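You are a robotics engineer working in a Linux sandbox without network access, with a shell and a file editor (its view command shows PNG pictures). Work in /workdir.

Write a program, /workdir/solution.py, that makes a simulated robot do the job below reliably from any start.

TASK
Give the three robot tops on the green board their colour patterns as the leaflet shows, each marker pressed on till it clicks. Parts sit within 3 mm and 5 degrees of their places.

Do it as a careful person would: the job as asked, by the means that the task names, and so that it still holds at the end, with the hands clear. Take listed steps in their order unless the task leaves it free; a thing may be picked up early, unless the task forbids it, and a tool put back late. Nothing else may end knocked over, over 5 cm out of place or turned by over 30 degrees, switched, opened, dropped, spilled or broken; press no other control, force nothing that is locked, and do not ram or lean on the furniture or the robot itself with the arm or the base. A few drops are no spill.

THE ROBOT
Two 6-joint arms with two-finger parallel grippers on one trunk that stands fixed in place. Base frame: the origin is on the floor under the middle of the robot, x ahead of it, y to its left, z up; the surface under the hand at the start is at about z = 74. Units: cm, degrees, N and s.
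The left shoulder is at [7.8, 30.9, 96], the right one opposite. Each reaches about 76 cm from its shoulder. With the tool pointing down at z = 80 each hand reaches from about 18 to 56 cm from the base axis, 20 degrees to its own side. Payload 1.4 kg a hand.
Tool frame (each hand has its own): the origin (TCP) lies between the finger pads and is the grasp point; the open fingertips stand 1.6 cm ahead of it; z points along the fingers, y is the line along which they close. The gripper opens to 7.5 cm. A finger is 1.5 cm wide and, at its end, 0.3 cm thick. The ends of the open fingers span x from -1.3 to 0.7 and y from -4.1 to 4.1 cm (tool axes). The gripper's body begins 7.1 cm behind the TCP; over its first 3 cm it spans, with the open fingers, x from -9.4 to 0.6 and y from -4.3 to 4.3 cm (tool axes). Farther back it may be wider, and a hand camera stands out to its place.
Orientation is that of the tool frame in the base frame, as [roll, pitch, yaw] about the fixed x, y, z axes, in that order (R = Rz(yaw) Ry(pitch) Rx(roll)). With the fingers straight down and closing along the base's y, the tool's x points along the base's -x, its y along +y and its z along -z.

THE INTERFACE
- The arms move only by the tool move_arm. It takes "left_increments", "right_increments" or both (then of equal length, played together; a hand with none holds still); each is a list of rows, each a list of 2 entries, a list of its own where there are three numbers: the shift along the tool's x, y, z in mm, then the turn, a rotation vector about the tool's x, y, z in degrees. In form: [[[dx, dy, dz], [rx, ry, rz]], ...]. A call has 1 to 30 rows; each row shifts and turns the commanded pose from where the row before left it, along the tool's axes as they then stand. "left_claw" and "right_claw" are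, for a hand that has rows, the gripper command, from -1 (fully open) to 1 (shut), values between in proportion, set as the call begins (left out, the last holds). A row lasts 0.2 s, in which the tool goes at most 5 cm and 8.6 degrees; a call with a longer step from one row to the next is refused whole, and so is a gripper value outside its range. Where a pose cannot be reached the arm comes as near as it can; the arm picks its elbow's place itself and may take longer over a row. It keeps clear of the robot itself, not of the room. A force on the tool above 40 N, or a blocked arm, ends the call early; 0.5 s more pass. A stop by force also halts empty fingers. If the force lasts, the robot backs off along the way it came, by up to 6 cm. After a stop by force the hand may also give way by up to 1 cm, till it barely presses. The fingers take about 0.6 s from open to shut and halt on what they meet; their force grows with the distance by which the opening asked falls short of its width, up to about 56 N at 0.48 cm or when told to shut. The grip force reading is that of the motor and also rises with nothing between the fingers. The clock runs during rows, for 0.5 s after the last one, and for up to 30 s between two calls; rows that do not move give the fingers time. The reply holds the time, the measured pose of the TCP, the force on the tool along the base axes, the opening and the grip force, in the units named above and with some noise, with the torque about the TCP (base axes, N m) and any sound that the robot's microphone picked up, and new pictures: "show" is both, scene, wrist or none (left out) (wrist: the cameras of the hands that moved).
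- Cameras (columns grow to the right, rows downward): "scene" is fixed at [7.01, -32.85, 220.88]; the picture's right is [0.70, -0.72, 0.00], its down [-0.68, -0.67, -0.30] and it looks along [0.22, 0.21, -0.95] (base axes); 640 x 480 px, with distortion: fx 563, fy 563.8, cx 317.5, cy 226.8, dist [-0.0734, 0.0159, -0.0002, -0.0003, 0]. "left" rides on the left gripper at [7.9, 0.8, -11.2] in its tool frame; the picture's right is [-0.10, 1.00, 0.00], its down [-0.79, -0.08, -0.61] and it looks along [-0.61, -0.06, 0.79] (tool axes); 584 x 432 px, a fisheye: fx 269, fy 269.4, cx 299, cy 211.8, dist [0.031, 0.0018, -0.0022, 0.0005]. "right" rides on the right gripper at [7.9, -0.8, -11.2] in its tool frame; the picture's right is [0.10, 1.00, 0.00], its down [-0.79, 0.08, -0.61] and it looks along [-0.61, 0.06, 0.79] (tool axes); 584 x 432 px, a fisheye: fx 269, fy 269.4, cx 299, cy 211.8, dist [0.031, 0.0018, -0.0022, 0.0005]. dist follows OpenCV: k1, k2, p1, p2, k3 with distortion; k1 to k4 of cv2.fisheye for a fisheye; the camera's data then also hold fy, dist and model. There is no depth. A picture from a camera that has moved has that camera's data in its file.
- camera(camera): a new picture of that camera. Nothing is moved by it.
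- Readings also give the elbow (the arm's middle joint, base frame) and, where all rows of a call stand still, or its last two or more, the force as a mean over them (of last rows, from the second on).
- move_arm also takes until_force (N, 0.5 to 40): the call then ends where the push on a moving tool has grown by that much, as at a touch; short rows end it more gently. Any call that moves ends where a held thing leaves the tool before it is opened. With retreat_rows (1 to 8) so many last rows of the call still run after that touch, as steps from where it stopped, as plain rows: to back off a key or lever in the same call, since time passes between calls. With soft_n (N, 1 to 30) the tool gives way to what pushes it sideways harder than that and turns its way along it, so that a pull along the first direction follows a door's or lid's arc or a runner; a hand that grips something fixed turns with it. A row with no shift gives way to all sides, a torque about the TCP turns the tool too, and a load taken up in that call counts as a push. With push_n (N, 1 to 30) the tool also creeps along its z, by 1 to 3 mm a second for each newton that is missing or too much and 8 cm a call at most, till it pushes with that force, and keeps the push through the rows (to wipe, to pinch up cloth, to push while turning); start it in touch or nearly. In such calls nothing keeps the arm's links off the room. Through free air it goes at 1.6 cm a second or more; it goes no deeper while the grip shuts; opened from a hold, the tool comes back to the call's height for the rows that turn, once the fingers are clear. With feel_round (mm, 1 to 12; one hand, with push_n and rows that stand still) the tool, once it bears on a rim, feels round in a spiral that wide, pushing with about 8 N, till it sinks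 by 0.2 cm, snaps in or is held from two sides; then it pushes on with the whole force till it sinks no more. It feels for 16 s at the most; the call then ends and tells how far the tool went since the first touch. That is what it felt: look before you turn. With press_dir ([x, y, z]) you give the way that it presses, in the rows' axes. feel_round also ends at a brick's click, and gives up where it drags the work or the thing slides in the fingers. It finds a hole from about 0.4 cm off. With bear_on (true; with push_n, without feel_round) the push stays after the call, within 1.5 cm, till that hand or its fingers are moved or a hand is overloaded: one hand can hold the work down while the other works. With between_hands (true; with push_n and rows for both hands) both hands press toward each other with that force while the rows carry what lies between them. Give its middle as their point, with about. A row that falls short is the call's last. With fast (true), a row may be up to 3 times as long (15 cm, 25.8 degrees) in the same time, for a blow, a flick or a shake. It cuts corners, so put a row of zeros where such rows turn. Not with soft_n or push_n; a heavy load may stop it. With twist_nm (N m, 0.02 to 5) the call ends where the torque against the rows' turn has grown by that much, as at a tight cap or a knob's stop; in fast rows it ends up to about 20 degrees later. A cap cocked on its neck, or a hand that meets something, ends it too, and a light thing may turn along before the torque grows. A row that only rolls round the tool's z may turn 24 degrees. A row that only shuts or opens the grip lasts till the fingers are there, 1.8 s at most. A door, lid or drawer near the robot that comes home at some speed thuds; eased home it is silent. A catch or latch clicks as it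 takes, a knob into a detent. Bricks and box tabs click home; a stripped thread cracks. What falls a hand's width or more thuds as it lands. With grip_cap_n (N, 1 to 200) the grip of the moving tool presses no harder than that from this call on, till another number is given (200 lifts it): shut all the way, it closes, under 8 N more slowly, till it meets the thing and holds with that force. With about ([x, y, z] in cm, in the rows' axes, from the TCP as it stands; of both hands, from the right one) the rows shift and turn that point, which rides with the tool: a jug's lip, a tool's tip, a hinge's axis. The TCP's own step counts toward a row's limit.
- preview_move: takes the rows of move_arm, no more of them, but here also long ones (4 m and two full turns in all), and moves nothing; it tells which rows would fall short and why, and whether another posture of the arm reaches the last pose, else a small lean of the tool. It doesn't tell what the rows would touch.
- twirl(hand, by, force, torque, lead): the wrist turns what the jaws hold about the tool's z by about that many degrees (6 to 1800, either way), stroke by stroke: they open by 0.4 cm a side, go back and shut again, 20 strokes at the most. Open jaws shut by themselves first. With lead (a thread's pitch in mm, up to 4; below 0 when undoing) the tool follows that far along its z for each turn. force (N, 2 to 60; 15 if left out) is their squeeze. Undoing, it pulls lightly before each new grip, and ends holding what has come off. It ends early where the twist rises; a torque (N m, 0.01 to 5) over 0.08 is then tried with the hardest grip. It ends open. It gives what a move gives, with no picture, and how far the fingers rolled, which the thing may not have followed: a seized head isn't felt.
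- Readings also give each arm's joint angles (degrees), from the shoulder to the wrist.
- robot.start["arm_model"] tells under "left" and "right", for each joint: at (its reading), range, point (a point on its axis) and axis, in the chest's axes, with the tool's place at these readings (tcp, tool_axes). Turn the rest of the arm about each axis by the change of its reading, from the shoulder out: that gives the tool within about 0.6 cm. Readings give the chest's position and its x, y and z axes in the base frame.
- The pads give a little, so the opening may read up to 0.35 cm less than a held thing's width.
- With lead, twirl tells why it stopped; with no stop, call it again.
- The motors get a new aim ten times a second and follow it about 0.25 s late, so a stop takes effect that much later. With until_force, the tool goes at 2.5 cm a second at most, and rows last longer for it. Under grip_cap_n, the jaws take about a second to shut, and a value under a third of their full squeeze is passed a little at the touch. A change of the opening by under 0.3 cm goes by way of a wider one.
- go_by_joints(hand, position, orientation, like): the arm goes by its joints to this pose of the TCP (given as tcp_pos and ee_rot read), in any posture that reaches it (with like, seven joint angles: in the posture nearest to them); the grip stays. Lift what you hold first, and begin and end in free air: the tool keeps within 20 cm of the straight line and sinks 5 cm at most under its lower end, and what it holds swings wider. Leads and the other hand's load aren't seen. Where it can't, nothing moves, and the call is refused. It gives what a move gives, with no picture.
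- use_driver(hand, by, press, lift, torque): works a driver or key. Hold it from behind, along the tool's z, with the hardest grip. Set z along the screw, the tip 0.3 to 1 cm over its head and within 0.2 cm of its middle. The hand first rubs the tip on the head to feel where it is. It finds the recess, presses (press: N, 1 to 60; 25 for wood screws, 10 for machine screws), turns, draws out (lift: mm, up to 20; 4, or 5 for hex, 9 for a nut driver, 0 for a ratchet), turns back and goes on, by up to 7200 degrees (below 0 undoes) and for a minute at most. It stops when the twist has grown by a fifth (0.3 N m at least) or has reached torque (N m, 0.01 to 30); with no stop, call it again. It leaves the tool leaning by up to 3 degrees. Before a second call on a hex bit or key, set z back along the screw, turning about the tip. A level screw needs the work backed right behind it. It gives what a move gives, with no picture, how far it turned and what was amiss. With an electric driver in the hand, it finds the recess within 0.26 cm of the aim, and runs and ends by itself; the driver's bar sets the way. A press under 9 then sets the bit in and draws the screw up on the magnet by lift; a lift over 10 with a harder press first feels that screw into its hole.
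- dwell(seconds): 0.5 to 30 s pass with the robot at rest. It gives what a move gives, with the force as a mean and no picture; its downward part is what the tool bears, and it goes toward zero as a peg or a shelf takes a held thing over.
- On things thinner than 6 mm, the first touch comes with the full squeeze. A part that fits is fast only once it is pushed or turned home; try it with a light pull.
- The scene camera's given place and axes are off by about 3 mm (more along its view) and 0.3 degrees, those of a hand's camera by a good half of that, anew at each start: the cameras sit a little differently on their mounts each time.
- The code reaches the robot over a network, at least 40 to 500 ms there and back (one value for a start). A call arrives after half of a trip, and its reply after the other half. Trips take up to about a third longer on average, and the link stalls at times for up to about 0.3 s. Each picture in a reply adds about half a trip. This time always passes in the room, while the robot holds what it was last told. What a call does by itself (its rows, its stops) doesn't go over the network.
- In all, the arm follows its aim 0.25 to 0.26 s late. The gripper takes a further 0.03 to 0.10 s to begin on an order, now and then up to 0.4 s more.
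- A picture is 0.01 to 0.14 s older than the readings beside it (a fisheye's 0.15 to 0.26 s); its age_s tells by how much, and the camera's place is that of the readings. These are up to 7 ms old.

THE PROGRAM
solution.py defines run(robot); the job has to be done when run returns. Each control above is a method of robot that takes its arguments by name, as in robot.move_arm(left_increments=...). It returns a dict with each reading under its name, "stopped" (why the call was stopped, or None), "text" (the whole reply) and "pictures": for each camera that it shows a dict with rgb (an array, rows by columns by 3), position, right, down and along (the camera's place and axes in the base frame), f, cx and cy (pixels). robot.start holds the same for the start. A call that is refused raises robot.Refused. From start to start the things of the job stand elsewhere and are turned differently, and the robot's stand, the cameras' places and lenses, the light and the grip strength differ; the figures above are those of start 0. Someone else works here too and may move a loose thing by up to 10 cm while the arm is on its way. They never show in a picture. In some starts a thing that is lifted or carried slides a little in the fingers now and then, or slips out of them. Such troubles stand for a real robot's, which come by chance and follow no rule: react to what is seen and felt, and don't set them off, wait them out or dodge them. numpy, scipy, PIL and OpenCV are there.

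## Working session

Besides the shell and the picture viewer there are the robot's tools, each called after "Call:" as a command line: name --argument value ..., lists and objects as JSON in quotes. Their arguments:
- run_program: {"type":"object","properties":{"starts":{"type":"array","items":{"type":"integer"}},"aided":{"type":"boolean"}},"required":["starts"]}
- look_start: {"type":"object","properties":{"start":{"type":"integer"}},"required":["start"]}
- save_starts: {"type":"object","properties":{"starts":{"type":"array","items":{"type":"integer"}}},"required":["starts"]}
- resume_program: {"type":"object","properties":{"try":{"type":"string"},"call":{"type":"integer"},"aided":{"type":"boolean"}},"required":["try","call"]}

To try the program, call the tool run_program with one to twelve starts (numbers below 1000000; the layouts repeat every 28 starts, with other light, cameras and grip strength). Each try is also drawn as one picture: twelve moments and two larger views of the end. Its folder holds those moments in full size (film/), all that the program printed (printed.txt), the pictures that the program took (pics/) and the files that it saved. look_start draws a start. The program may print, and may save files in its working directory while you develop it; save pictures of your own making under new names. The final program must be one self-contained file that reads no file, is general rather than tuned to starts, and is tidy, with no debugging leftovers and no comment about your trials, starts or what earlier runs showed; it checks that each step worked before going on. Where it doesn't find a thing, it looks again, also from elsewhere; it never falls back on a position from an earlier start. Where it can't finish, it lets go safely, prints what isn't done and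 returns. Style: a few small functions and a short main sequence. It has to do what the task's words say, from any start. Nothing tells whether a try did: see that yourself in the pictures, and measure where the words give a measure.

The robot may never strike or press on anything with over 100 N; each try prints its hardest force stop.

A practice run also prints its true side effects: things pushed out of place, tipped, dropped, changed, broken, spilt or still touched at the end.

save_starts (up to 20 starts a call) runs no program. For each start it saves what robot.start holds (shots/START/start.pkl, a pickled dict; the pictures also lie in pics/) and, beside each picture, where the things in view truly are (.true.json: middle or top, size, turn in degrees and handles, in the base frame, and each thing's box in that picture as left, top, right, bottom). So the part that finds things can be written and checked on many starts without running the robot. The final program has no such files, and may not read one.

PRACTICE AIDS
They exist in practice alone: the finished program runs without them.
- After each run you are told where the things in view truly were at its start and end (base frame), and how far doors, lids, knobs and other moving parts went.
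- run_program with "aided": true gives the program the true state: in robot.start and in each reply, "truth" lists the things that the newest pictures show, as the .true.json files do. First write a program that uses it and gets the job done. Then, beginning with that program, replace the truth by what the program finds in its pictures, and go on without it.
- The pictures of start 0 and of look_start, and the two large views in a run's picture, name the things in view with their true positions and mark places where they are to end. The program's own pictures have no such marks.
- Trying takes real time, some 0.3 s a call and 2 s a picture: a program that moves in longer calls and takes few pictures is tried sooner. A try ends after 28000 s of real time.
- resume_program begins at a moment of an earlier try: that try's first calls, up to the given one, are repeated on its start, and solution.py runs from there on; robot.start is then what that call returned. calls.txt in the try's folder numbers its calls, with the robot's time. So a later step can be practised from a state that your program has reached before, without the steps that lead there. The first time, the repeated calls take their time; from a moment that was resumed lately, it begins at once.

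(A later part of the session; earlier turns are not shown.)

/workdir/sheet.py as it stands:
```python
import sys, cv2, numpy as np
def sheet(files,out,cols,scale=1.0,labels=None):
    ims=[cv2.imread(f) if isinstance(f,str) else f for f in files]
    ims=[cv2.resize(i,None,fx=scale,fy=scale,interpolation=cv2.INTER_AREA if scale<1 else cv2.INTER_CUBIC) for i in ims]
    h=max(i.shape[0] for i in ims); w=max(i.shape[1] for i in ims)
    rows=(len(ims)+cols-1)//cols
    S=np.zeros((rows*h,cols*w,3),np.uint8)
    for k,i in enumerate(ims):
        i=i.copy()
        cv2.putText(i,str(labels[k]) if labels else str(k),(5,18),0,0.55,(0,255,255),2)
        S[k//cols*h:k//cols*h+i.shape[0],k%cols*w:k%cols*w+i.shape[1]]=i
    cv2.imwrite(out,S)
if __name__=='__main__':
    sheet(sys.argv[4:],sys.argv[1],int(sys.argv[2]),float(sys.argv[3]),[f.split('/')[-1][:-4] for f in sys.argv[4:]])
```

View /workdir/tmp/a.png

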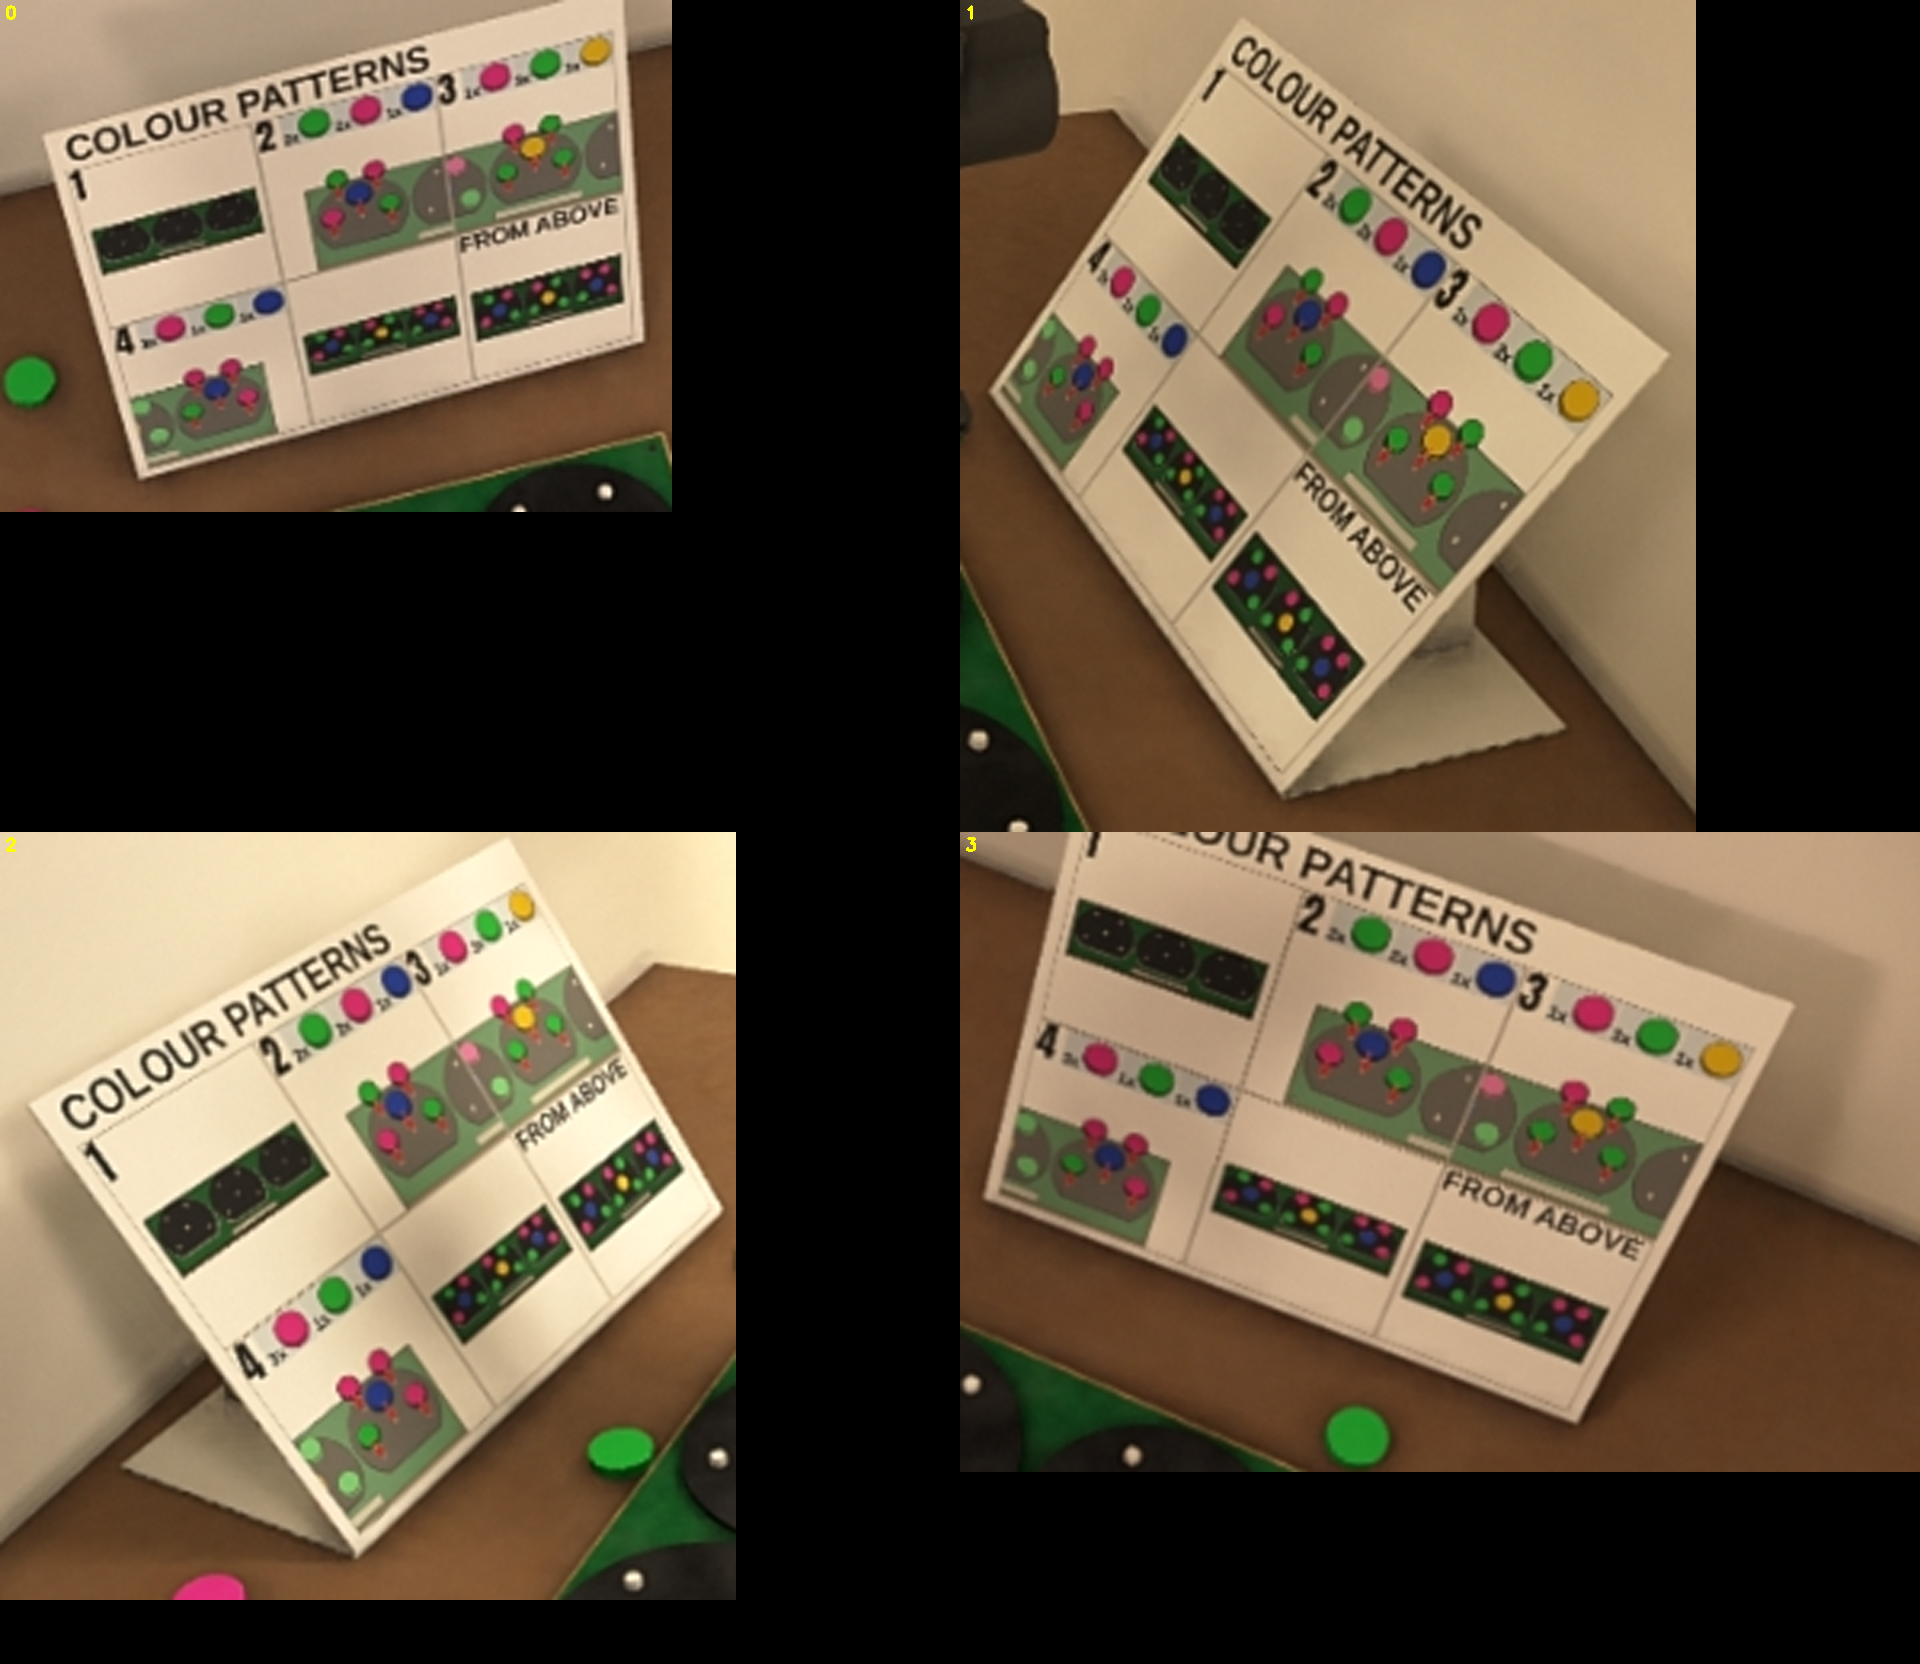

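```bash
cd /workdir; cat > an1.py <<'E'
import pickle,json,numpy as np,cv2
for i in range(28):
    s=pickle.load(open(f'shots/{i}/start.pkl','rb'))
    allm={}
    for cam in ('scene','left','right'):
        im=s['pictures'][cam]['rgb']
        for t in json.load(open(f'shots/{i}/pics/000_{cam}.true.json'))['things']:
            if t['name']=='leaflet': continue
            k=tuple(t['centre'][:2]); allm.setdefault(k,[])
            if 'box' in t:
                b=t['box']; u=(b[0]+b[2])//2; v=(b[1]+b[3])//2
                if 0<=u<im.shape[1] and 0<=v<im.shape[0]:
                    r,g,bl=im[v,u].astype(float)
                    c='?'
                    if max(r,g,bl)-min(r,g,bl)>40:
                        if g>r and g>bl: c='g'
                        elif bl>r and bl>g: c='B'
                        elif bl>g: c='p'
                        elif t['name']=='team marker': c='Y'
                    allm[k].append(c)
    out=[]
    for k,c in sorted(allm.items(),key=lambda a:-a[0][1]):
        c=[x for x in c if x!='?']
        dl=np.hypot(k[0]-6,k[1]-30); dr=np.hypot(k[0]-6,k[1]+30)
        out.append(f"{c[0] if c else '?'}({k[0]:.0f},{k[1]:.0f}|{min(dl,dr):.0f})")
    print(i,len(out),' '.join(out))
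E
python an1.py; python -c "
import pickle,numpy as np
for i in (0,1,5,9):
    s=pickle.load(open(f'/workdir/shots/{i}/start.pkl','rb'))
    for h in ('left','right'):
        p=s['pictures'][h]; print(i,h,p['f'],p['fy'],p['cx'],p['cy'],p['dist'],p['rgb'].shape)
        from scipy.spatial.transform import Rotation as Ro
        R=Ro.from_euler('xyz',s[h+'_ee_rot'],degrees=True).as_matrix()
        print('   ',R.T@(p['position']-s[h+'_tcp_pos']),R.T@p['right'],R.T@p['along'])
"
```

```text
0 15 g(39,33|33) g(60,32|54) p(57,24|51) p(47,22|42) B(34,17|31) p(63,8|61) g(32,6|36) Y(36,-9|36) g(37,-20|33) g(38,-27|32) p(66,-39|61) p(45,-42|41) B(53,-42|49) g(38,-44|34) p(32,-58|38)
1 15 p(37,44|34) B(71,43|67) g(61,37|55) p(32,24|26) p(64,15|60) g(34,13|32) Y(26,8|30) g(37,1|42) g(37,-6|39) B(35,-18|32) p(64,-27|58) p(35,-29|29) g(44,-33|39) g(38,-39|33) p(30,-41|26)
2 15 g(36,51|37) p(56,50|54) p(34,40|30) g(52,39|47) p(64,28|58) B(33,26|27) g(77,26|71) Y(30,15|28) p(28,-4|33) B(37,-10|37) p(29,-12|30) g(32,-28|26) g(68,-30|62) p(41,-31|35) g(48,-37|43)
3 14 g(50,31|44) B(65,26|59) g(49,22|43) Y(32,21|27) g(57,19|52) p(41,18|37) p(33,-9|34) g(37,-24|32) p(30,-33|24) p(61,-44|57) g(46,-45|42) p(53,-48|51) B(44,-56|46) g(64,-60|65)
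4 15 g(34,31|28) B(26,29|20) g(43,26|37) p(58,22|53) p(27,12|28) g(30,3|36) p(59,-3|59) g(31,-4|36) Y(26,-19|23) g(26,-28|21) p(58,-31|52) p(35,-35|30) B(50,-36|44) g(29,-49|30) p(39,-51|39)
5 15 p(44,51|44) g(38,41|34) p(50,39|44) B(38,31|32) g(63,21|57) g(35,19|31) p(28,16|26) B(30,-2|37) Y(35,-11|35) p(29,-22|25) g(71,-28|65) p(53,-32|47) p(63,-34|57) g(36,-36|30) g(37,-47|36)
6 15 g(54,49|52) p(38,45|35) B(50,39|45) p(39,36|34) p(63,34|57) g(36,28|30) g(38,18|34) Y(36,3|40) p(62,-8|61) p(63,-18|58) g(46,-25|41) g(34,-25|29) g(55,-29|49) p(64,-35|58) B(39,-36|33)
7 15 p(25,37|20) p(36,34|30) B(22,29|16) g(52,25|47) g(21,20|18) g(21,10|25) p(25,3|33) Y(25,-8|29) g(53,-12|51) g(53,-23|47) g(43,-37|37) B(30,-37|25) p(58,-39|53) p(26,-46|26) p(52,-48|49)
8 15 p(33,38|28) g(46,38|41) p(33,28|27) p(50,24|44) B(68,20|63) g(19,4|29) g(26,2|34) Y(23,-11|25) p(52,-16|48) g(22,-18|20) B(25,-26|19) p(20,-40|17) g(43,-41|38) g(57,-47|53) p(50,-51|49)
9 15 B(26,36|21) p(55,35|49) p(35,33|29) p(47,31|41) g(26,16|24) g(57,12|54) g(25,7|30) Y(30,-0|38) g(29,-9|31) p(58,-21|53) B(31,-21|27) p(28,-32|22) g(46,-32|40) g(56,-40|51) p(36,-42|33)
10 15 g(46,34|40) B(38,32|32) p(66,28|60) g(53,27|47) g(39,24|34) Y(34,13|33) p(32,-2|38) p(62,-4|62) p(65,-26|59) B(36,-30|31) g(28,-40|24) p(60,-42|55) g(31,-49|31) p(44,-56|46) g(51,-56|52)
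11 15 B(63,52|61) g(49,47|46) p(34,46|32) p(40,40|36) Y(30,33|24) p(59,28|53) g(31,24|26) g(29,17|26) g(26,8|29) B(26,0|36) g(28,-25|23) p(45,-26|39) p(53,-27|48) p(25,-33|19) g(48,-36|42)
12 15 p(45,50|43) p(63,48|60) p(53,39|48) g(34,36|29) g(62,34|56) g(33,19|29) B(36,12|34) Y(35,4|39) B(35,-7|37) p(36,-22|31) g(57,-26|51) g(37,-30|31) p(64,-36|58) g(51,-38|46) p(44,-40|39)
13 15 B(46,41|41) p(20,36|16) p(54,35|48) g(31,30|25) g(21,26|15) p(26,17|24) g(24,4|31) g(55,-2|56) B(21,-14|22) p(27,-23|22) g(19,-25|14) p(50,-34|44) Y(28,-37|23) g(42,-38|37) p(48,-46|45)
14 15 p(45,37|39) B(26,28|20) g(41,28|35) p(70,26|64) p(73,19|68) g(26,12|27) g(57,-1|59) Y(30,-3|37) g(28,-12|29) B(25,-22|21) g(58,-24|52) p(30,-31|24) p(38,-35|32) p(55,-36|49) g(36,-50|36)
15 15 p(28,28|22) p(42,23|37) g(28,20|24) g(51,20|46) B(68,18|63) p(31,7|34) Y(32,-4|37) g(30,-16|28) g(25,-27|20) B(32,-31|26) g(32,-43|29) p(25,-47|25) g(44,-48|42) p(65,-48|62) p(33,-51|34)
16 14 p(40,30|34) p(32,24|27) B(40,20|36) g(52,20|47) g(29,11|30) p(59,4|59) Y(31,-1|38) g(27,-10|29) B(31,-26|25) g(61,-40|55) p(37,-48|36) g(55,-49|53) g(35,-56|39) p(28,-57|35)
17 15 p(27,43|25) B(35,32|29) p(46,31|40) g(57,26|51) p(67,22|62) g(30,17|27) g(26,8|29) Y(28,-6|33) g(31,-19|28) p(26,-28|20) p(58,-34|53) g(50,-38|45) p(43,-39|38) B(25,-40|22) g(49,-48|46)
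18 15 p(48,46|45) p(36,42|32) g(46,36|40) B(55,28|49) p(26,28|20) g(18,22|15) g(26,16|24) Y(21,2|32) g(27,-8|30) p(18,-16|18) B(26,-21|23) p(51,-29|45) p(24,-37|19) g(59,-42|54) g(43,-45|40)
19 15 B(33,28|27) g(47,22|42) g(60,19|56) p(35,16|32) g(32,7|35) p(28,-2|36) p(59,-2|60) Y(31,-11|32) p(24,-26|18) B(31,-27|25) p(58,-29|53) p(56,-37|51) g(42,-44|39) g(28,-46|27) g(52,-48|49)
20 15 p(48,44|44) B(58,39|53) g(25,37|20) g(41,31|35) p(32,27|26) g(30,18|27) p(25,9|28) Y(32,2|38) g(31,-8|33) B(30,-23|25) p(36,-31|31) g(50,-33|44) p(26,-34|20) g(55,-42|51) p(28,-44|26)
21 15 g(60,41|55) B(33,28|27) p(45,28|39) p(25,20|21) g(28,14|27) p(30,4|35) g(25,-3|33) g(23,-13|24) Y(31,-13|30) p(57,-17|53) B(29,-22|24) p(26,-32|21) g(50,-34|44) g(28,-42|25) p(48,-45|45)
22 15 g(37,34|31) p(29,31|23) Y(25,23|21) p(33,21|29) B(23,13|24) g(53,8|51) p(23,0|34) g(26,-9|28) g(22,-20|19) g(20,-33|14) g(28,-33|22) p(37,-39|33) p(25,-41|22) B(52,-44|48) p(38,-54|40)
23 15 g(32,35|27) p(69,26|63) p(51,25|45) p(50,16|46) B(34,16|32) g(36,4|40) g(31,-5|35) Y(36,-17|33) g(28,-21|24) B(36,-32|30) g(33,-44|30) g(45,-46|42) p(71,-51|69) p(36,-54|38) p(54,-56|55)
24 15 g(40,35|34) p(67,30|61) p(59,19|54) B(41,18|37) p(32,14|31) g(32,7|35) g(34,-0|41) Y(33,-13|32) p(30,-21|25) g(37,-22|32) g(63,-23|58) B(34,-30|28) g(33,-39|29) p(58,-48|55) p(33,-53|36)
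25 15 g(36,41|32) g(21,37|17) p(37,33|32) p(47,33|41) p(60,26|54) B(27,24|22) g(24,7|29) Y(20,-6|28) g(27,-11|29) B(27,-22|22) p(43,-29|37) p(24,-29|18) p(50,-37|45) g(24,-38|20) g(32,-41|28)
26 15 p(49,42|45) p(36,37|31) p(31,28|25) g(65,23|59) Y(36,17|33) g(31,10|32) B(34,3|39) g(38,-7|39) g(30,-8|33) B(29,-19|26) p(37,-22|32) p(34,-29|28) g(31,-35|25) p(53,-44|49) g(38,-47|36)
27 15 p(32,41|28) B(56,40|51) p(43,34|38) g(56,32|50) g(32,10|32) p(31,0|39) g(28,-6|32) g(36,-12|34) g(66,-23|60) Y(37,-24|31) p(29,-30|23) p(37,-31|31) p(71,-36|66) g(49,-38|43) B(32,-47|31)
0 left 269.0 269.4 299.0 211.8 [ 0.031   0.0018 -0.0022  0.0005] (432, 584, 3)
    [  7.8376005    0.81059777 -11.15634571] [-9.82652722e-02  9.95126863e-01 -3.51578165e-04] [-0.60809882 -0.05974407  0.79161324]
0 right 269.0 269.4 299.0 211.8 [ 0.031   0.0018 -0.0022  0.0005] (432, 584, 3)
    [  7.87283892  -0.7454822  -11.25778236] [9.62499589e-02 9.95433871e-01 3.66430111e-04] [-0.60882673  0.0585398   0.79113306]
1 left 269.0 269.4 299.0 211.8 [ 0.031   0.0018 -0.0022  0.0005] (432, 584, 3)
    [  7.97907218   0.79519235 -11.13721133] [-9.56847565e-02  9.95432927e-01  7.84762417e-04] [-0.60950633 -0.05917196  0.7904933 ]
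1 right 269.0 269.4 299.0 211.8 [ 0.031   0.0018 -0.0022  0.0005] (432, 584, 3)
    [  7.9446281   -0.81166342 -11.20690354] [ 9.97144571e-02  9.95018064e-01 -6.69898537e-04] [-0.60995997  0.06166826  0.78994898]
5 left 269.0 269.4 299.0 211.8 [ 0.031   0.0018 -0.0022  0.0005] (432, 584, 3)
    [  7.97304437   0.70150179 -11.11272508] [-9.56276232e-02  9.95439973e-01  8.04271029e-04] [-0.60942633 -0.05914813  0.79056282]
5 right 269.0 269.4 299.0 211.8 [ 0.031   0.0018 -0.0022  0.0005] (432, 584, 3)
    [  7.91231239  -0.83307768 -11.23305364] [9.88428224e-02 9.95083402e-01 1.91863293e-05] [-0.60866645  0.06033739  0.79110431]
9 left 269.0 269.4 299.0 211.8 [ 0.031   0.0018 -0.0022  0.0005] (432, 584, 3)
    [  7.85916178   0.85075209 -11.13037272] [-9.92142686e-02  9.95016886e-01  7.07710361e-05] [-0.60864166 -0.06058528  0.79121426]
9 right 269.0 269.4 299.0 211.8 [ 0.031   0.0018 -0.0022  0.0005] (432, 584, 3)
    [  7.91316321  -0.77463156 -11.24872855] [ 0.09672654  0.99530956 -0.00107739] [-0.60904203  0.05999592  0.79087163]
```

```bash
cd /workdir; cat > lib0.py <<'E'
import numpy as np, cv2, pickle, time
from scipy.spatial.transform import Rotation as Rot
np.set_printoptions(precision=2,suppress=True,linewidth=160)
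def pose(p,R):
    T=np.eye(4); T[:3,:3]=R; T[:3,3]=p; return T
def eul(a): return Rot.from_euler('xyz',a,degrees=True).as_matrix()
def rv(v): return Rot.from_rotvec(v,degrees=True).as_matrix()
def tool_R(yaw=0,tilt=0):
    return rv([0,0,yaw])@rv([0,-tilt,0])@np.diag([-1.,1,-1])
LOG=[]
def log(r,tag=''):
    LOG.append((tag,r)); return r
def dump(): pickle.dump(LOG,open('log.pkl','wb'))
class Hand:
    def __init__(s,robot,name):
        s.robot=robot; s.name=name; s.r=robot.start; s.cmd=s.read()
    def read(s): return pose(s.r[s.name+'_tcp_pos'],eul(s.r[s.name+'_ee_rot']))
    def rows(s,A,B,step=4.0,ang=8.0):
        d=np.linalg.norm(B[:3,3]-A[:3,3]); w=Rot.from_matrix(A[:3,:3].T@B[:3,:3]).as_rotvec(degrees=True)
        n=max(1,int(np.ceil(max(d/step,np.linalg.norm(w)/ang))))
        return [[list(map(float,10*(A[:3,:3]@rv(w*k/n)).T@(B[:3,3]-A[:3,3])/n)),list(map(float,w/n))] for k in range(n)]
    def go(s,T,claw=None,show=None,step=4.0,still=0,tag='',**kw):
        rows=s.rows(s.cmd,T,step)+[[[0,0,0],[0,0,0]]]*still
        a={s.name+'_increments':rows}
        if claw is not None: a[s.name+'_claw']=claw
        if show: a['show']=show
        s.r=log(s.robot.move_arm(**a,**kw),tag); s.cmd=T.copy()
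        s.say(tag); return s.r
    def say(s,tag):
        M=s.read(); r=s.r; n=s.name
        print(f"{tag:10s} t={r['time_s']:.1f} pos",M[:3,3],'err',M[:3,3]-s.cmd[:3,3],'rot',Rot.from_matrix(M[:3,:3]@s.cmd[:3,:3].T).as_rotvec(degrees=True),'F',r[n+'_wrist_force'],'w',r[n+'_gripper_width'],r[n+'_finger_force'],r['stopped'],{k:v for k,v in r.items() if not k.startswith(('left','right','chest')) and k not in('pictures','text','truth','time_s','stopped')})
E
cat > e1.py <<'E'
def run(robot):
    log(robot.start,'start')
    R=Hand(robot,'right'); L=Hand(robot,'left')
    try:
        R.go(pose([36,-17,95],tool_R()),show='wrist',tag='a')
        print(R.r['text'])
        R.go(pose([40,-12,88],tool_R()),show='wrist',tag='b')
        R.go(pose([46,-20,82],tool_R()),show='wrist',tag='c')
        R.go(pose([46,-20,82],tool_R()),claw=1,still=3,show='wrist',tag='c shut')
        R.go(pose([46,-20,82],tool_R()),claw=-0.1,still=3,show='wrist',tag='c half')
        R.go(pose([46,-20,82],tool_R(0,30)),claw=-1,show='both',tag='d')
        R.go(pose([50,-15,92],tool_R(10,45)),show='wrist',tag='e')
        R.go(pose([56,-15,90],tool_R(10,60)),show='wrist',tag='f')
        R.go(pose([36,-30,92],tool_R(0,0)),show='wrist',tag='g')
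        R.go(pose([37.5,-43.5,82],tool_R(0,0)),show='both',tag='h')
        R.go(pose([37.5,-43.5,78],tool_R(0,0)),show='wrist',tag='i')
        R.go(pose([37.5,-43.5,74],tool_R(0,0)),show='wrist',tag='touch',step=0.3,until_force=5)
        print(R.r['text'])
        R.go(R.cmd,show='wrist',tag='grip',claw=1,still=4)
        print(R.r['text'])
        T=R.cmd.copy(); T[2,3]+=8
        R.go(T,show='both',tag='lift')
        print(R.r['text']); print(R.r['truth'])
        T=R.cmd.copy(); T[:3,:3]=tool_R(0,40)
        R.go(T,show='both',tag='tilt')
        print(R.r['truth'])
        print(robot.preview_move(right_increments=[[[0,0,500],[0,0,0]]]))
    finally: dump()
E
cat lib0.py e1.py > solution.py
```

```text
(no output)
```

Call:
run_program --starts '[0]' --aided true

```text
start 0: the program ran to its end; ended at 26 s after 16 calls; force stops 0; side effects: pt marker is still touched; picture: runs/004_start0/film.png
truly, at the start (base frame, cm): team marker middle [53.2, -42.1, 74.5], turned -161.0 degrees; number marker middle [56.9, 24.0, 74.5], turned -93.0 degrees; number marker middle [37.5, -26.9, 74.5], turned 98.0 degrees; number marker middle [59.7, 32.0, 74.5], turned 24.0 degrees; number marker middle [45.4, -41.8, 74.5], turned -48.0 degrees; team marker middle [35.6, -8.8, 74.5], turned -75.0 degrees; number marker middle [32.1, 5.9, 74.5], turned -42.0 degrees; number marker middle [37.5, -43.5, 74.5], turned 116.0 degrees; number marker middle [62.6, 7.8, 74.5], turned -57.0 degrees; number marker middle [39.2, 33.2, 74.5], turned -177.0 degrees; team marker middle [34.2, 16.6, 74.5], turned 41.0 degrees; number marker middle [36.8, -19.5, 74.5], turned -27.0 degrees; number marker middle [32.1, -57.7, 74.5], turned 1.0 degrees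; number marker middle [47.2, 22.2, 74.5], turned -76.0 degrees; number marker middle [66.0, -39.0, 74.5], turned 48.0 degrees
truly, at the end (base frame, cm): team marker middle [53.2, -42.1, 74.5], turned -161.0 degrees; number marker middle [56.9, 24.0, 74.5], turned -93.0 degrees; number marker middle [37.5, -26.9, 74.5], turned 98.0 degrees; number marker middle [59.7, 32.0, 74.5], turned 24.0 degrees; number marker middle [45.4, -41.8, 74.5], turned -48.0 degrees; team marker middle [35.6, -8.8, 74.5], turned -75.0 degrees; number marker middle [32.1, 5.9, 74.5], turned -42.0 degrees; number marker middle [37.9, -42.0, 78.8], turned 109.0 degrees; number marker middle [62.6, 7.8, 74.5], turned -57.0 degrees; number marker middle [39.2, 33.2, 74.5], turned -177.0 degrees; team marker middle [34.2, 16.6, 74.5], turned 41.0 degrees; number marker middle [36.8, -19.5, 74.5], turned -27.0 degrees; number marker middle [32.1, -57.7, 74.5], turned 1.0 degrees; number marker middle [47.2, 22.2, 74.5], turned -76.0 degrees; number marker middle [66.0, -39.0, 74.5], turned 48.0 degrees
, 'size': [4.0, 4.0, 1.0], 'yaw': 48.0, 'tilt': 0, 'foot_top_z': [74.0, 75.0]}]
{'stopped': None, 'text': 'right hand would fall short: row 1 (row 1: joint 2 at its end (1 is at the shoulder); short by 9.0 cm and 0.0 degrees; no clear posture reaches the last pose from here)', 'right hand would fall short': 'row 1 (row 1: joint 2 at its end (1 is at the shoulder); short by 9.0 cm and 0.0 degrees; no clear posture reaches the last pose from here)', 'truth': [{'name': 'team marker', 'centre': [53.2, -42.1, 74.5], 'size': [5.0, 5.0, 1.0], 'yaw': -161.0, 'tilt': 0, 'foot_top_z': [74.0, 75.0]}, {'name': 'number marker', 'centre': [56.9, 24.0, 74.5], 'size': [4.0, 4.0, 1.0], 'yaw': -93.0, 'tilt':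 0, 'foot_top_z': [74.0, 75.0]}, {'name': 'number marker', 'centre': [37.5, -26.9, 74.5], 'size': [4.0, 4.0, 1.0], 'yaw': 98.0, 'tilt': 0, 'foot_top_z': [74.0, 75.0]}, {'name': 'number marker', 'centre': [59.7, 32.0, 74.5], 'size': [4.0, 4.0, 1.0], 'yaw': 24.0, 'tilt': 0, 'foot_top_z': [74.0, 75.0]}, {'name': 'number marker', 'centre': [45.4, -41.8, 74.5], 'size': [4.0, 4.0, 1.0], 'yaw': -48.0, 'tilt': 0, 'foot_top_z': [74.0, 75.0]}, {'name': 'team marker', 'centre': [35.6, -8.8, 74.5], 'size': [5.0, 5.0, 1.0], 'yaw': -75.0, 'tilt': 0, 'foot_top_z': [74.0, 75.0]}, {'name': 'number marker', 'centre': [32.1, 5.9, 74.5], 'size': [4.0, 4.0, 1.0], 'yaw': -42.0, 'tilt': 0, 'foot_top_z': [74.0, 75.0]}, {'name': 'number marker', 'centre': [37.8, -42.0, 78.8], 'size': [4.0, 4.0, 1.0], 'yaw': 109.0, 'tilt': 37, 'foot_top_z': [76.8, 80.7]}, {'name': 'number marker', 'centre': [62.6, 7.8, 74.5], 'size': [4.0, 4.0, 1.0], 'yaw': -57.0, 'tilt': 0, 'foot_top_z': [74.0, 75.0]}, {'name': 'number marker', 'centre': [39.2, 33.2, 74.5], 'size': [4.0, 4.0, 1.0], 'yaw': -177.0, 'tilt': 0, 'foot_top_z': [74.0, 75.0]}, {'name': 'team marker', 'centre': [34.2, 16.6, 74.5], 'size': [5.0, 5.0, 1.0], 'yaw': 41.0, 'tilt': 0, 'foot_top_z': [74.0, 75.0]}, {'name': 'number marker', 'centre': [36.8, -19.5, 74.5], 'size': [4.0, 4.0, 1.0], 'yaw': -27.0, 'tilt': 0, 'foot_top_z': [74.0, 75.0]}, {'name': 'number marker', 'centre': [32.1, -57.7, 74.5], 'size': [4.0, 4.0, 1.0], 'yaw': 1.0, 'tilt': 0, 'foot_top_z': [74.0, 75.0]}, {'name': 'number marker', 'centre': [47.2, 22.2, 74.5], 'size': [4.0, 4.0, 1.0], 'yaw': -76.0, 'tilt': 0, 'foot_top_z': [74.0, 75.0]}, {'name': 'number marker', 'centre': [66.0, -39.0, 74.5], 'size': [4.0, 4.0, 1.0], 'yaw': 48.0, 'tilt': 0, 'foot_top_z': [74.0, 75.0]}], 'pictures': {}}
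```

```bash
cd /workdir; ls runs/004_start0 runs/004_start0/pics; cut -c1-330 runs/004_start0/printed.txt | grep -v -E '^(left|chest)'; cat runs/004_start0/calls.txt | cut -c1-200; python sheet.py tmp/a.png 3 1.0 $(ls runs/004_start0/pics/*right.png | sed -n 2,10p);  python sheet.py tmp/b.png 3 1.0 $(ls runs/004_start0/pics/*right.png | sed -n 11,30p)
```

```text
runs/004_start0:
calls.txt
film
film.png
log.pkl
pics
printed.txt
solution.py

runs/004_start0/pics:
000_left.json
000_left.png
000_right.json
000_right.png
000_scene.json
000_scene.png
001_right.json
001_right.png
002_right.json
002_right.png
003_right.json
003_right.png
004_right.json
004_right.png
006_right.json
006_right.png
007_right.json
007_right.png
007_scene.json
007_scene.png
008_right.json
008_right.png
009_right.json
009_right.png
010_right.json
010_right.png
011_right.json
011_right.png
011_scene.json
011_scene.png
012_right.json
012_right.png
013_right.json
013_right.png
014_right.json
014_right.png
016_right.json
016_right.png
016_scene.json
016_scene.png
017_right.json
017_right.png
017_scene.json
017_scene.png
a          t=1.3 pos [ 34.91 -17.05  95.13] err [-1.09 -0.05  0.13] rot [ 0.2  1.  -0.4] F [-4.0, -0.6, -2.0] w 7.48 0.1 None {}
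time_s: 1.3
right_tcp_pos: [34.91, -17.05, 95.13]
right_ee_rot: [179.8, -1.0, 179.6]
right_wrist_force: [-4.0, -0.6, -2.0]
right_ft_torque: [0.06, 0.1, -0.04]
right_gripper_width: 7.48
right_finger_force: 0.1
right_joint angles: [21.0, 19.8, 0.0, 88.1, 73.1, 89.4, 21.4]
right_elbow: [16.21, -26.25, 120.89]
right joints allow a turn about the tool's z of: [100.0, -140.0]
b          t=2.6 pos [ 38.93 -12.55  88.38] err [-1.07 -0.55  0.38] rot [0.09 1.3  0.5 ] F [-3.9, -2.6, -1.8] w 7.48 0.0 None {}
c          t=3.9 pos [ 45.23 -19.77  82.39] err [-0.77  0.23  0.39] rot [ 0.21  0.8  -1.4 ] F [-6.1, -2.0, 0.0] w 7.48 0.1 None {}
c shut     t=5.9 pos [ 45.84 -19.88  82.54] err [-0.16  0.12  0.54] rot [ 0.4 -0.2 -0.6] F [-3.2, -1.0, 1.0] w 0.0 39.2 None {}
c half     t=7.6 pos [ 45.8  -19.94  82.48] err [-0.2   0.06  0.48] rot [ 0.4 -0.  -0.6] F [-7.8, -1.5, -0.3] w 4.1 0.1 None {}
d          t=9.2 pos [ 45.03 -20.24  81.  ] err [-0.97 -0.24 -1.  ] rot [-0.1   4.    0.15] F [4.7, -0.1, -1.3] w 7.5 0.1 None {}
e          t=10.7 pos [ 49.19 -15.48  90.19] err [-0.81 -0.48 -1.81] rot [-0.01  2.73 -0.99] F [0.2, 0.1, -2.4] w 7.5 0.0 None {}
f          t=11.9 pos [ 55.48 -14.9   90.09] err [-0.52  0.1   0.09] rot [-0.14  2.01  0.04] F [0.7, 0.5, 3.0] w 7.5 0.1 None {}
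g          t=14.2 pos [ 36.64 -29.93  91.95] err [ 0.64  0.07 -0.05] rot [-0.51 -2.7  -0.61] F [-6.3, 1.1, -1.2] w 7.5 0.0 None {}
h          t=15.9 pos [ 36.44 -43.19  82.33] err [-1.06  0.31  0.33] rot [-0.18  1.5  -1.3 ] F [-4.7, 1.1, 0.4] w 7.5 0.1 None {}
i          t=16.9 pos [ 37.47 -43.75  79.02] err [-0.03 -0.25  1.02] rot [-0.5  0.3 -0.3] F [2.1, -0.2, 0.4] w 7.5 0.1 None {}
touch      t=20.4 pos [ 37.95 -43.89  75.34] err [ 0.45 -0.39  1.34] rot [-1.   -0.9  -0.21] F [-0.2, -0.8, 5.6] w 7.45 0.0 None {}
time_s: 20.4
right_tcp_pos: [37.95, -43.89, 75.34]
right_ee_rot: [-179.0, 0.9, 179.8]
right_wrist_force: [-0.2, -0.8, 5.6]
right_ft_torque: [0.16, 0.08, -0.05]
right_gripper_width: 7.45
right_finger_force: 0.0
right_joint angles: [-20.7, 41.0, 0.0, 103.6, 34.2, 90.6, -20.5]
right_elbow: [24.12, -36.57, 115.78]
right joints allow a turn about the tool's z of: [140.0, -100.0]
grip       t=22.5 pos [ 37.97 -43.9   75.33] err [ 0.47 -0.4   1.33] rot [-0.9  -1.   -0.21] F [1.2, -0.9, 7.6] w 3.88 56.0 None {}
time_s: 22.5
right_tcp_pos: [37.97, -43.9, 75.33]
right_ee_rot: [-179.1, 1.0, 179.8]
right_wrist_force: [1.2, -0.9, 7.6]
right_mean force: [-0.22, 0.02, 6.89]
right_ft_torque: [0.04, 0.04, 0.03]
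right_gripper_width: 3.88
right_finger_force: 56.0
right_joint angles: [-20.7, 41.0, 0.0, 103.5, 34.2, 90.5, -20.5]
right_elbow: [24.12, -36.57, 115.78]
right joints allow a turn about the tool's z of: [140.0, -100.0]
lift       t=23.7 pos [ 37.7 -43.7  80.8] err [ 0.2 -0.2 -1.2] rot [-0.7 -0.6 -0.2] F [-0.7, -0.2, 0.0] w 3.88 55.5 None {}
time_s: 23.7
right_tcp_pos: [37.7, -43.7, 80.8]
right_ee_rot: [-179.3, 0.6, 179.8]
right_wrist_force: [-0.7, -0.2, 0.0]
right_ft_torque: [-0.06, -0.03, -0.01]
right_gripper_width: 3.88
right_finger_force: 55.5
right_joint angles: [-20.6, 33.8, 0.0, 101.2, 44.2, 90.5, -20.4]
right_elbow: [21.9, -36.19, 117.86]
right joints allow a turn about the tool's z of: [140.0, -100.0]
[{'name': 'team marker', 'centre': [53.2, -42.1, 74.5], 'size': [5.0, 5.0, 1.0], 'yaw': -161.0, 'tilt': 0, 'foot_top_z': [74.0, 75.0]}, {'name': 'number marker', 'centre': [56.9, 24.0, 74.5], 'size': [4.0, 4.0, 1.0], 'yaw': -93.0, 'tilt': 0, 'foot_top_z': [74.0, 75.0]}, {'name': 'number marker', 'centre': [37.5, -26.9, 74.5], 's
tilt       t=25.5 pos [ 35.99 -43.04  80.7 ] err [-1.51  0.46 -1.3 ] rot [ 1.2   5.68 -0.85] F [3.4, -0.9, -2.4] w 3.88 56.1 None {}
[{'name': 'team marker', 'centre': [53.2, -42.1, 74.5], 'size': [5.0, 5.0, 1.0], 'yaw': -161.0, 'tilt': 0, 'foot_top_z': [74.0, 75.0]}, {'name': 'number marker', 'centre': [56.9, 24.0, 74.5], 'size': [4.0, 4.0, 1.0], 'yaw': -93.0, 'tilt': 0, 'foot_top_z': [74.0, 75.0]}, {'name': 'number marker', 'centre': [37.5, -26.9, 74.5], 's
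{'stopped': None, 'text': 'right hand would fall short: row 1 (row 1: joint 2 at its end (1 is at the shoulder); short by 9.0 cm and 0.0 degrees; no clear posture reaches the last pose from here)', 'right hand would fall short': 'row 1 (row 1: joint 2 at its end (1 is at the shoulder); short by 9.0 cm and 0.0 degrees; no clear p
1 1.3 s move_arm
2 2.6 s move_arm
3 3.9 s move_arm
4 5.9 s move_arm
5 7.6 s move_arm
6 9.2 s move_arm
7 10.7 s move_arm
8 11.9 s move_arm
9 14.2 s move_arm
10 15.9 s move_arm
11 16.9 s move_arm
12 20.4 s move_arm
13 22.5 s move_arm
14 23.7 s move_arm
15 25.5 s move_arm
16 25.8 s preview_move
```

View /workdir/tmp/a.png

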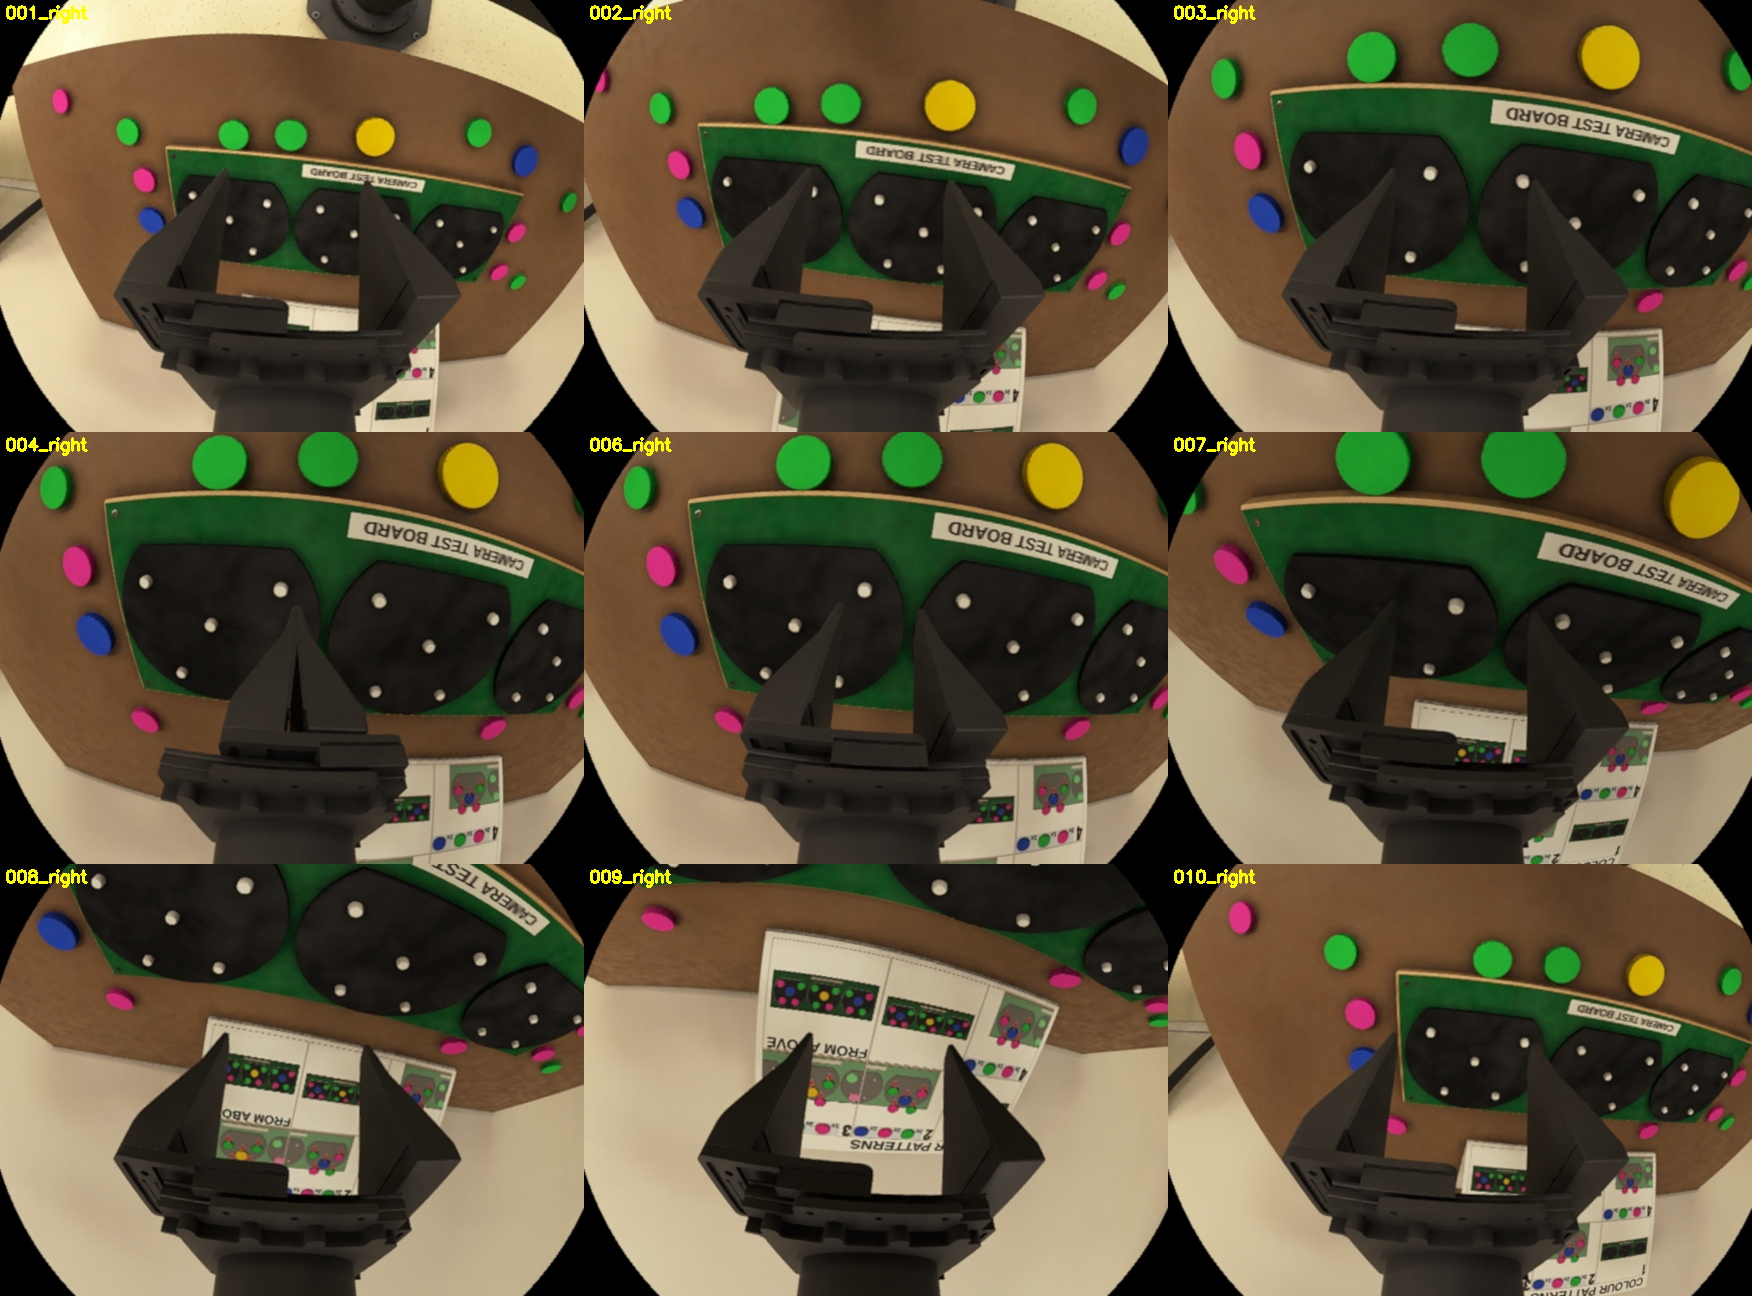

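View /workdir/tmp/b.png

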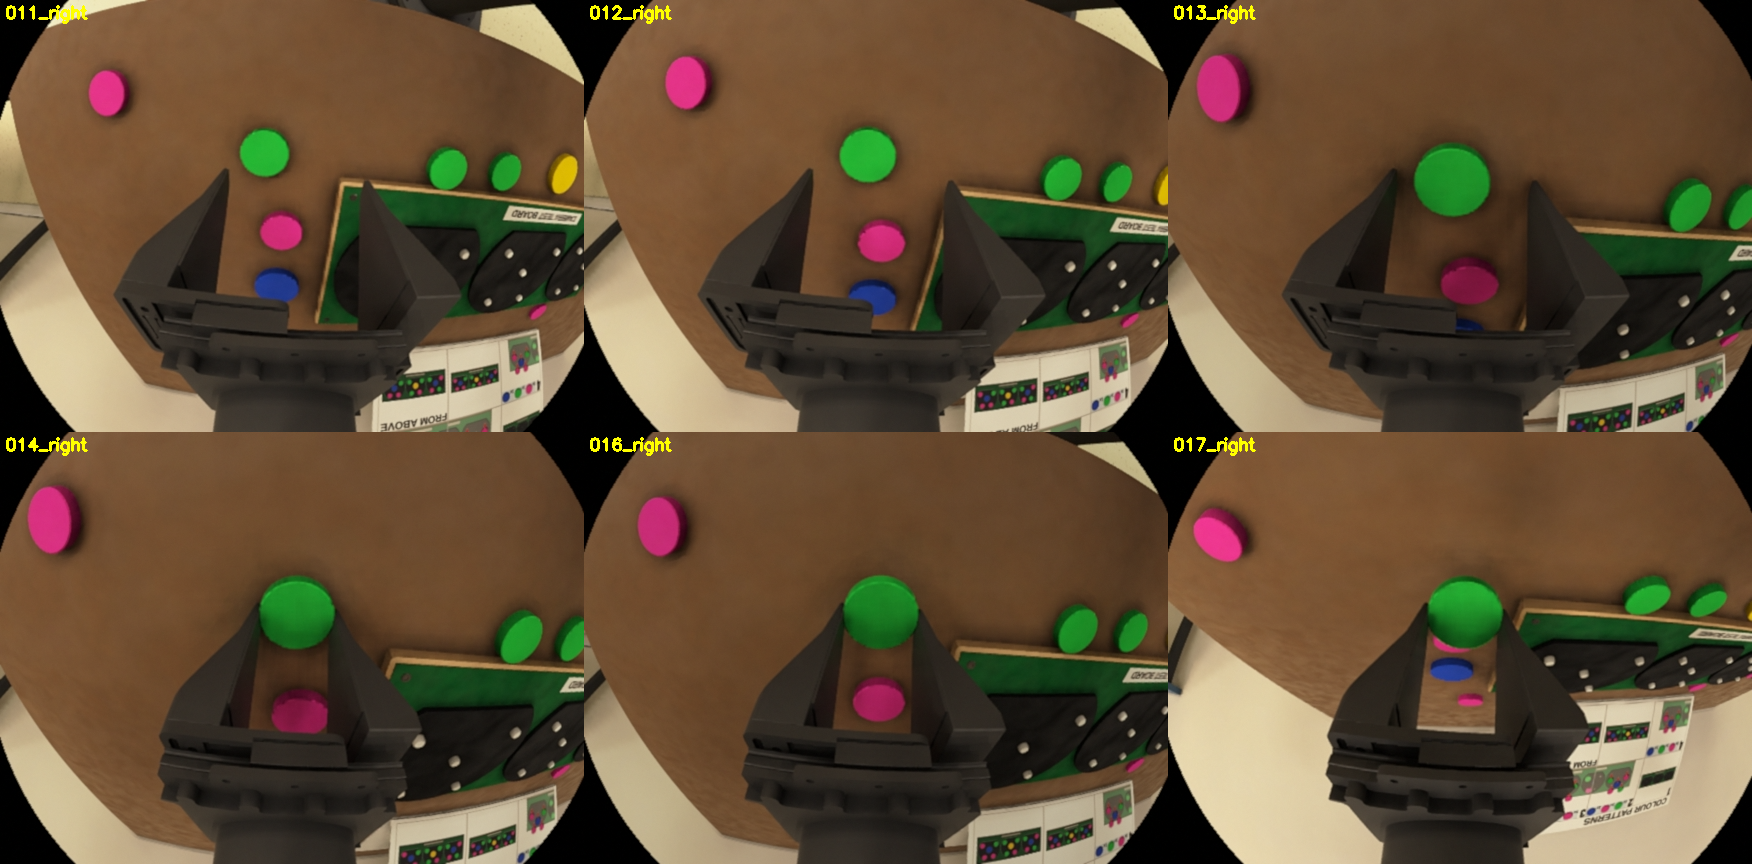

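```bash
cd /workdir; python -c "
import cv2
from sheet import sheet
P='runs/004_start0/pics/'
def crop(f,x,y,w,h,s): return cv2.resize(cv2.imread(P+f)[y:y+h,x:x+w],None,fx=s,fy=s,interpolation=cv2.INTER_CUBIC)
sheet([crop('007_right.png',240,130,190,120,4.2),crop('016_right.png',200,130,190,120,4.2),crop('008_right.png',210,0,190,120,4.2),crop('009_right.png',180,80,190,120,4.2),crop('013_right.png',200,130,190,120,4.2),crop('004_right.png',200,130,190,120,4.2)],'tmp/a.png',2)
"
```

```text
(no output)
```

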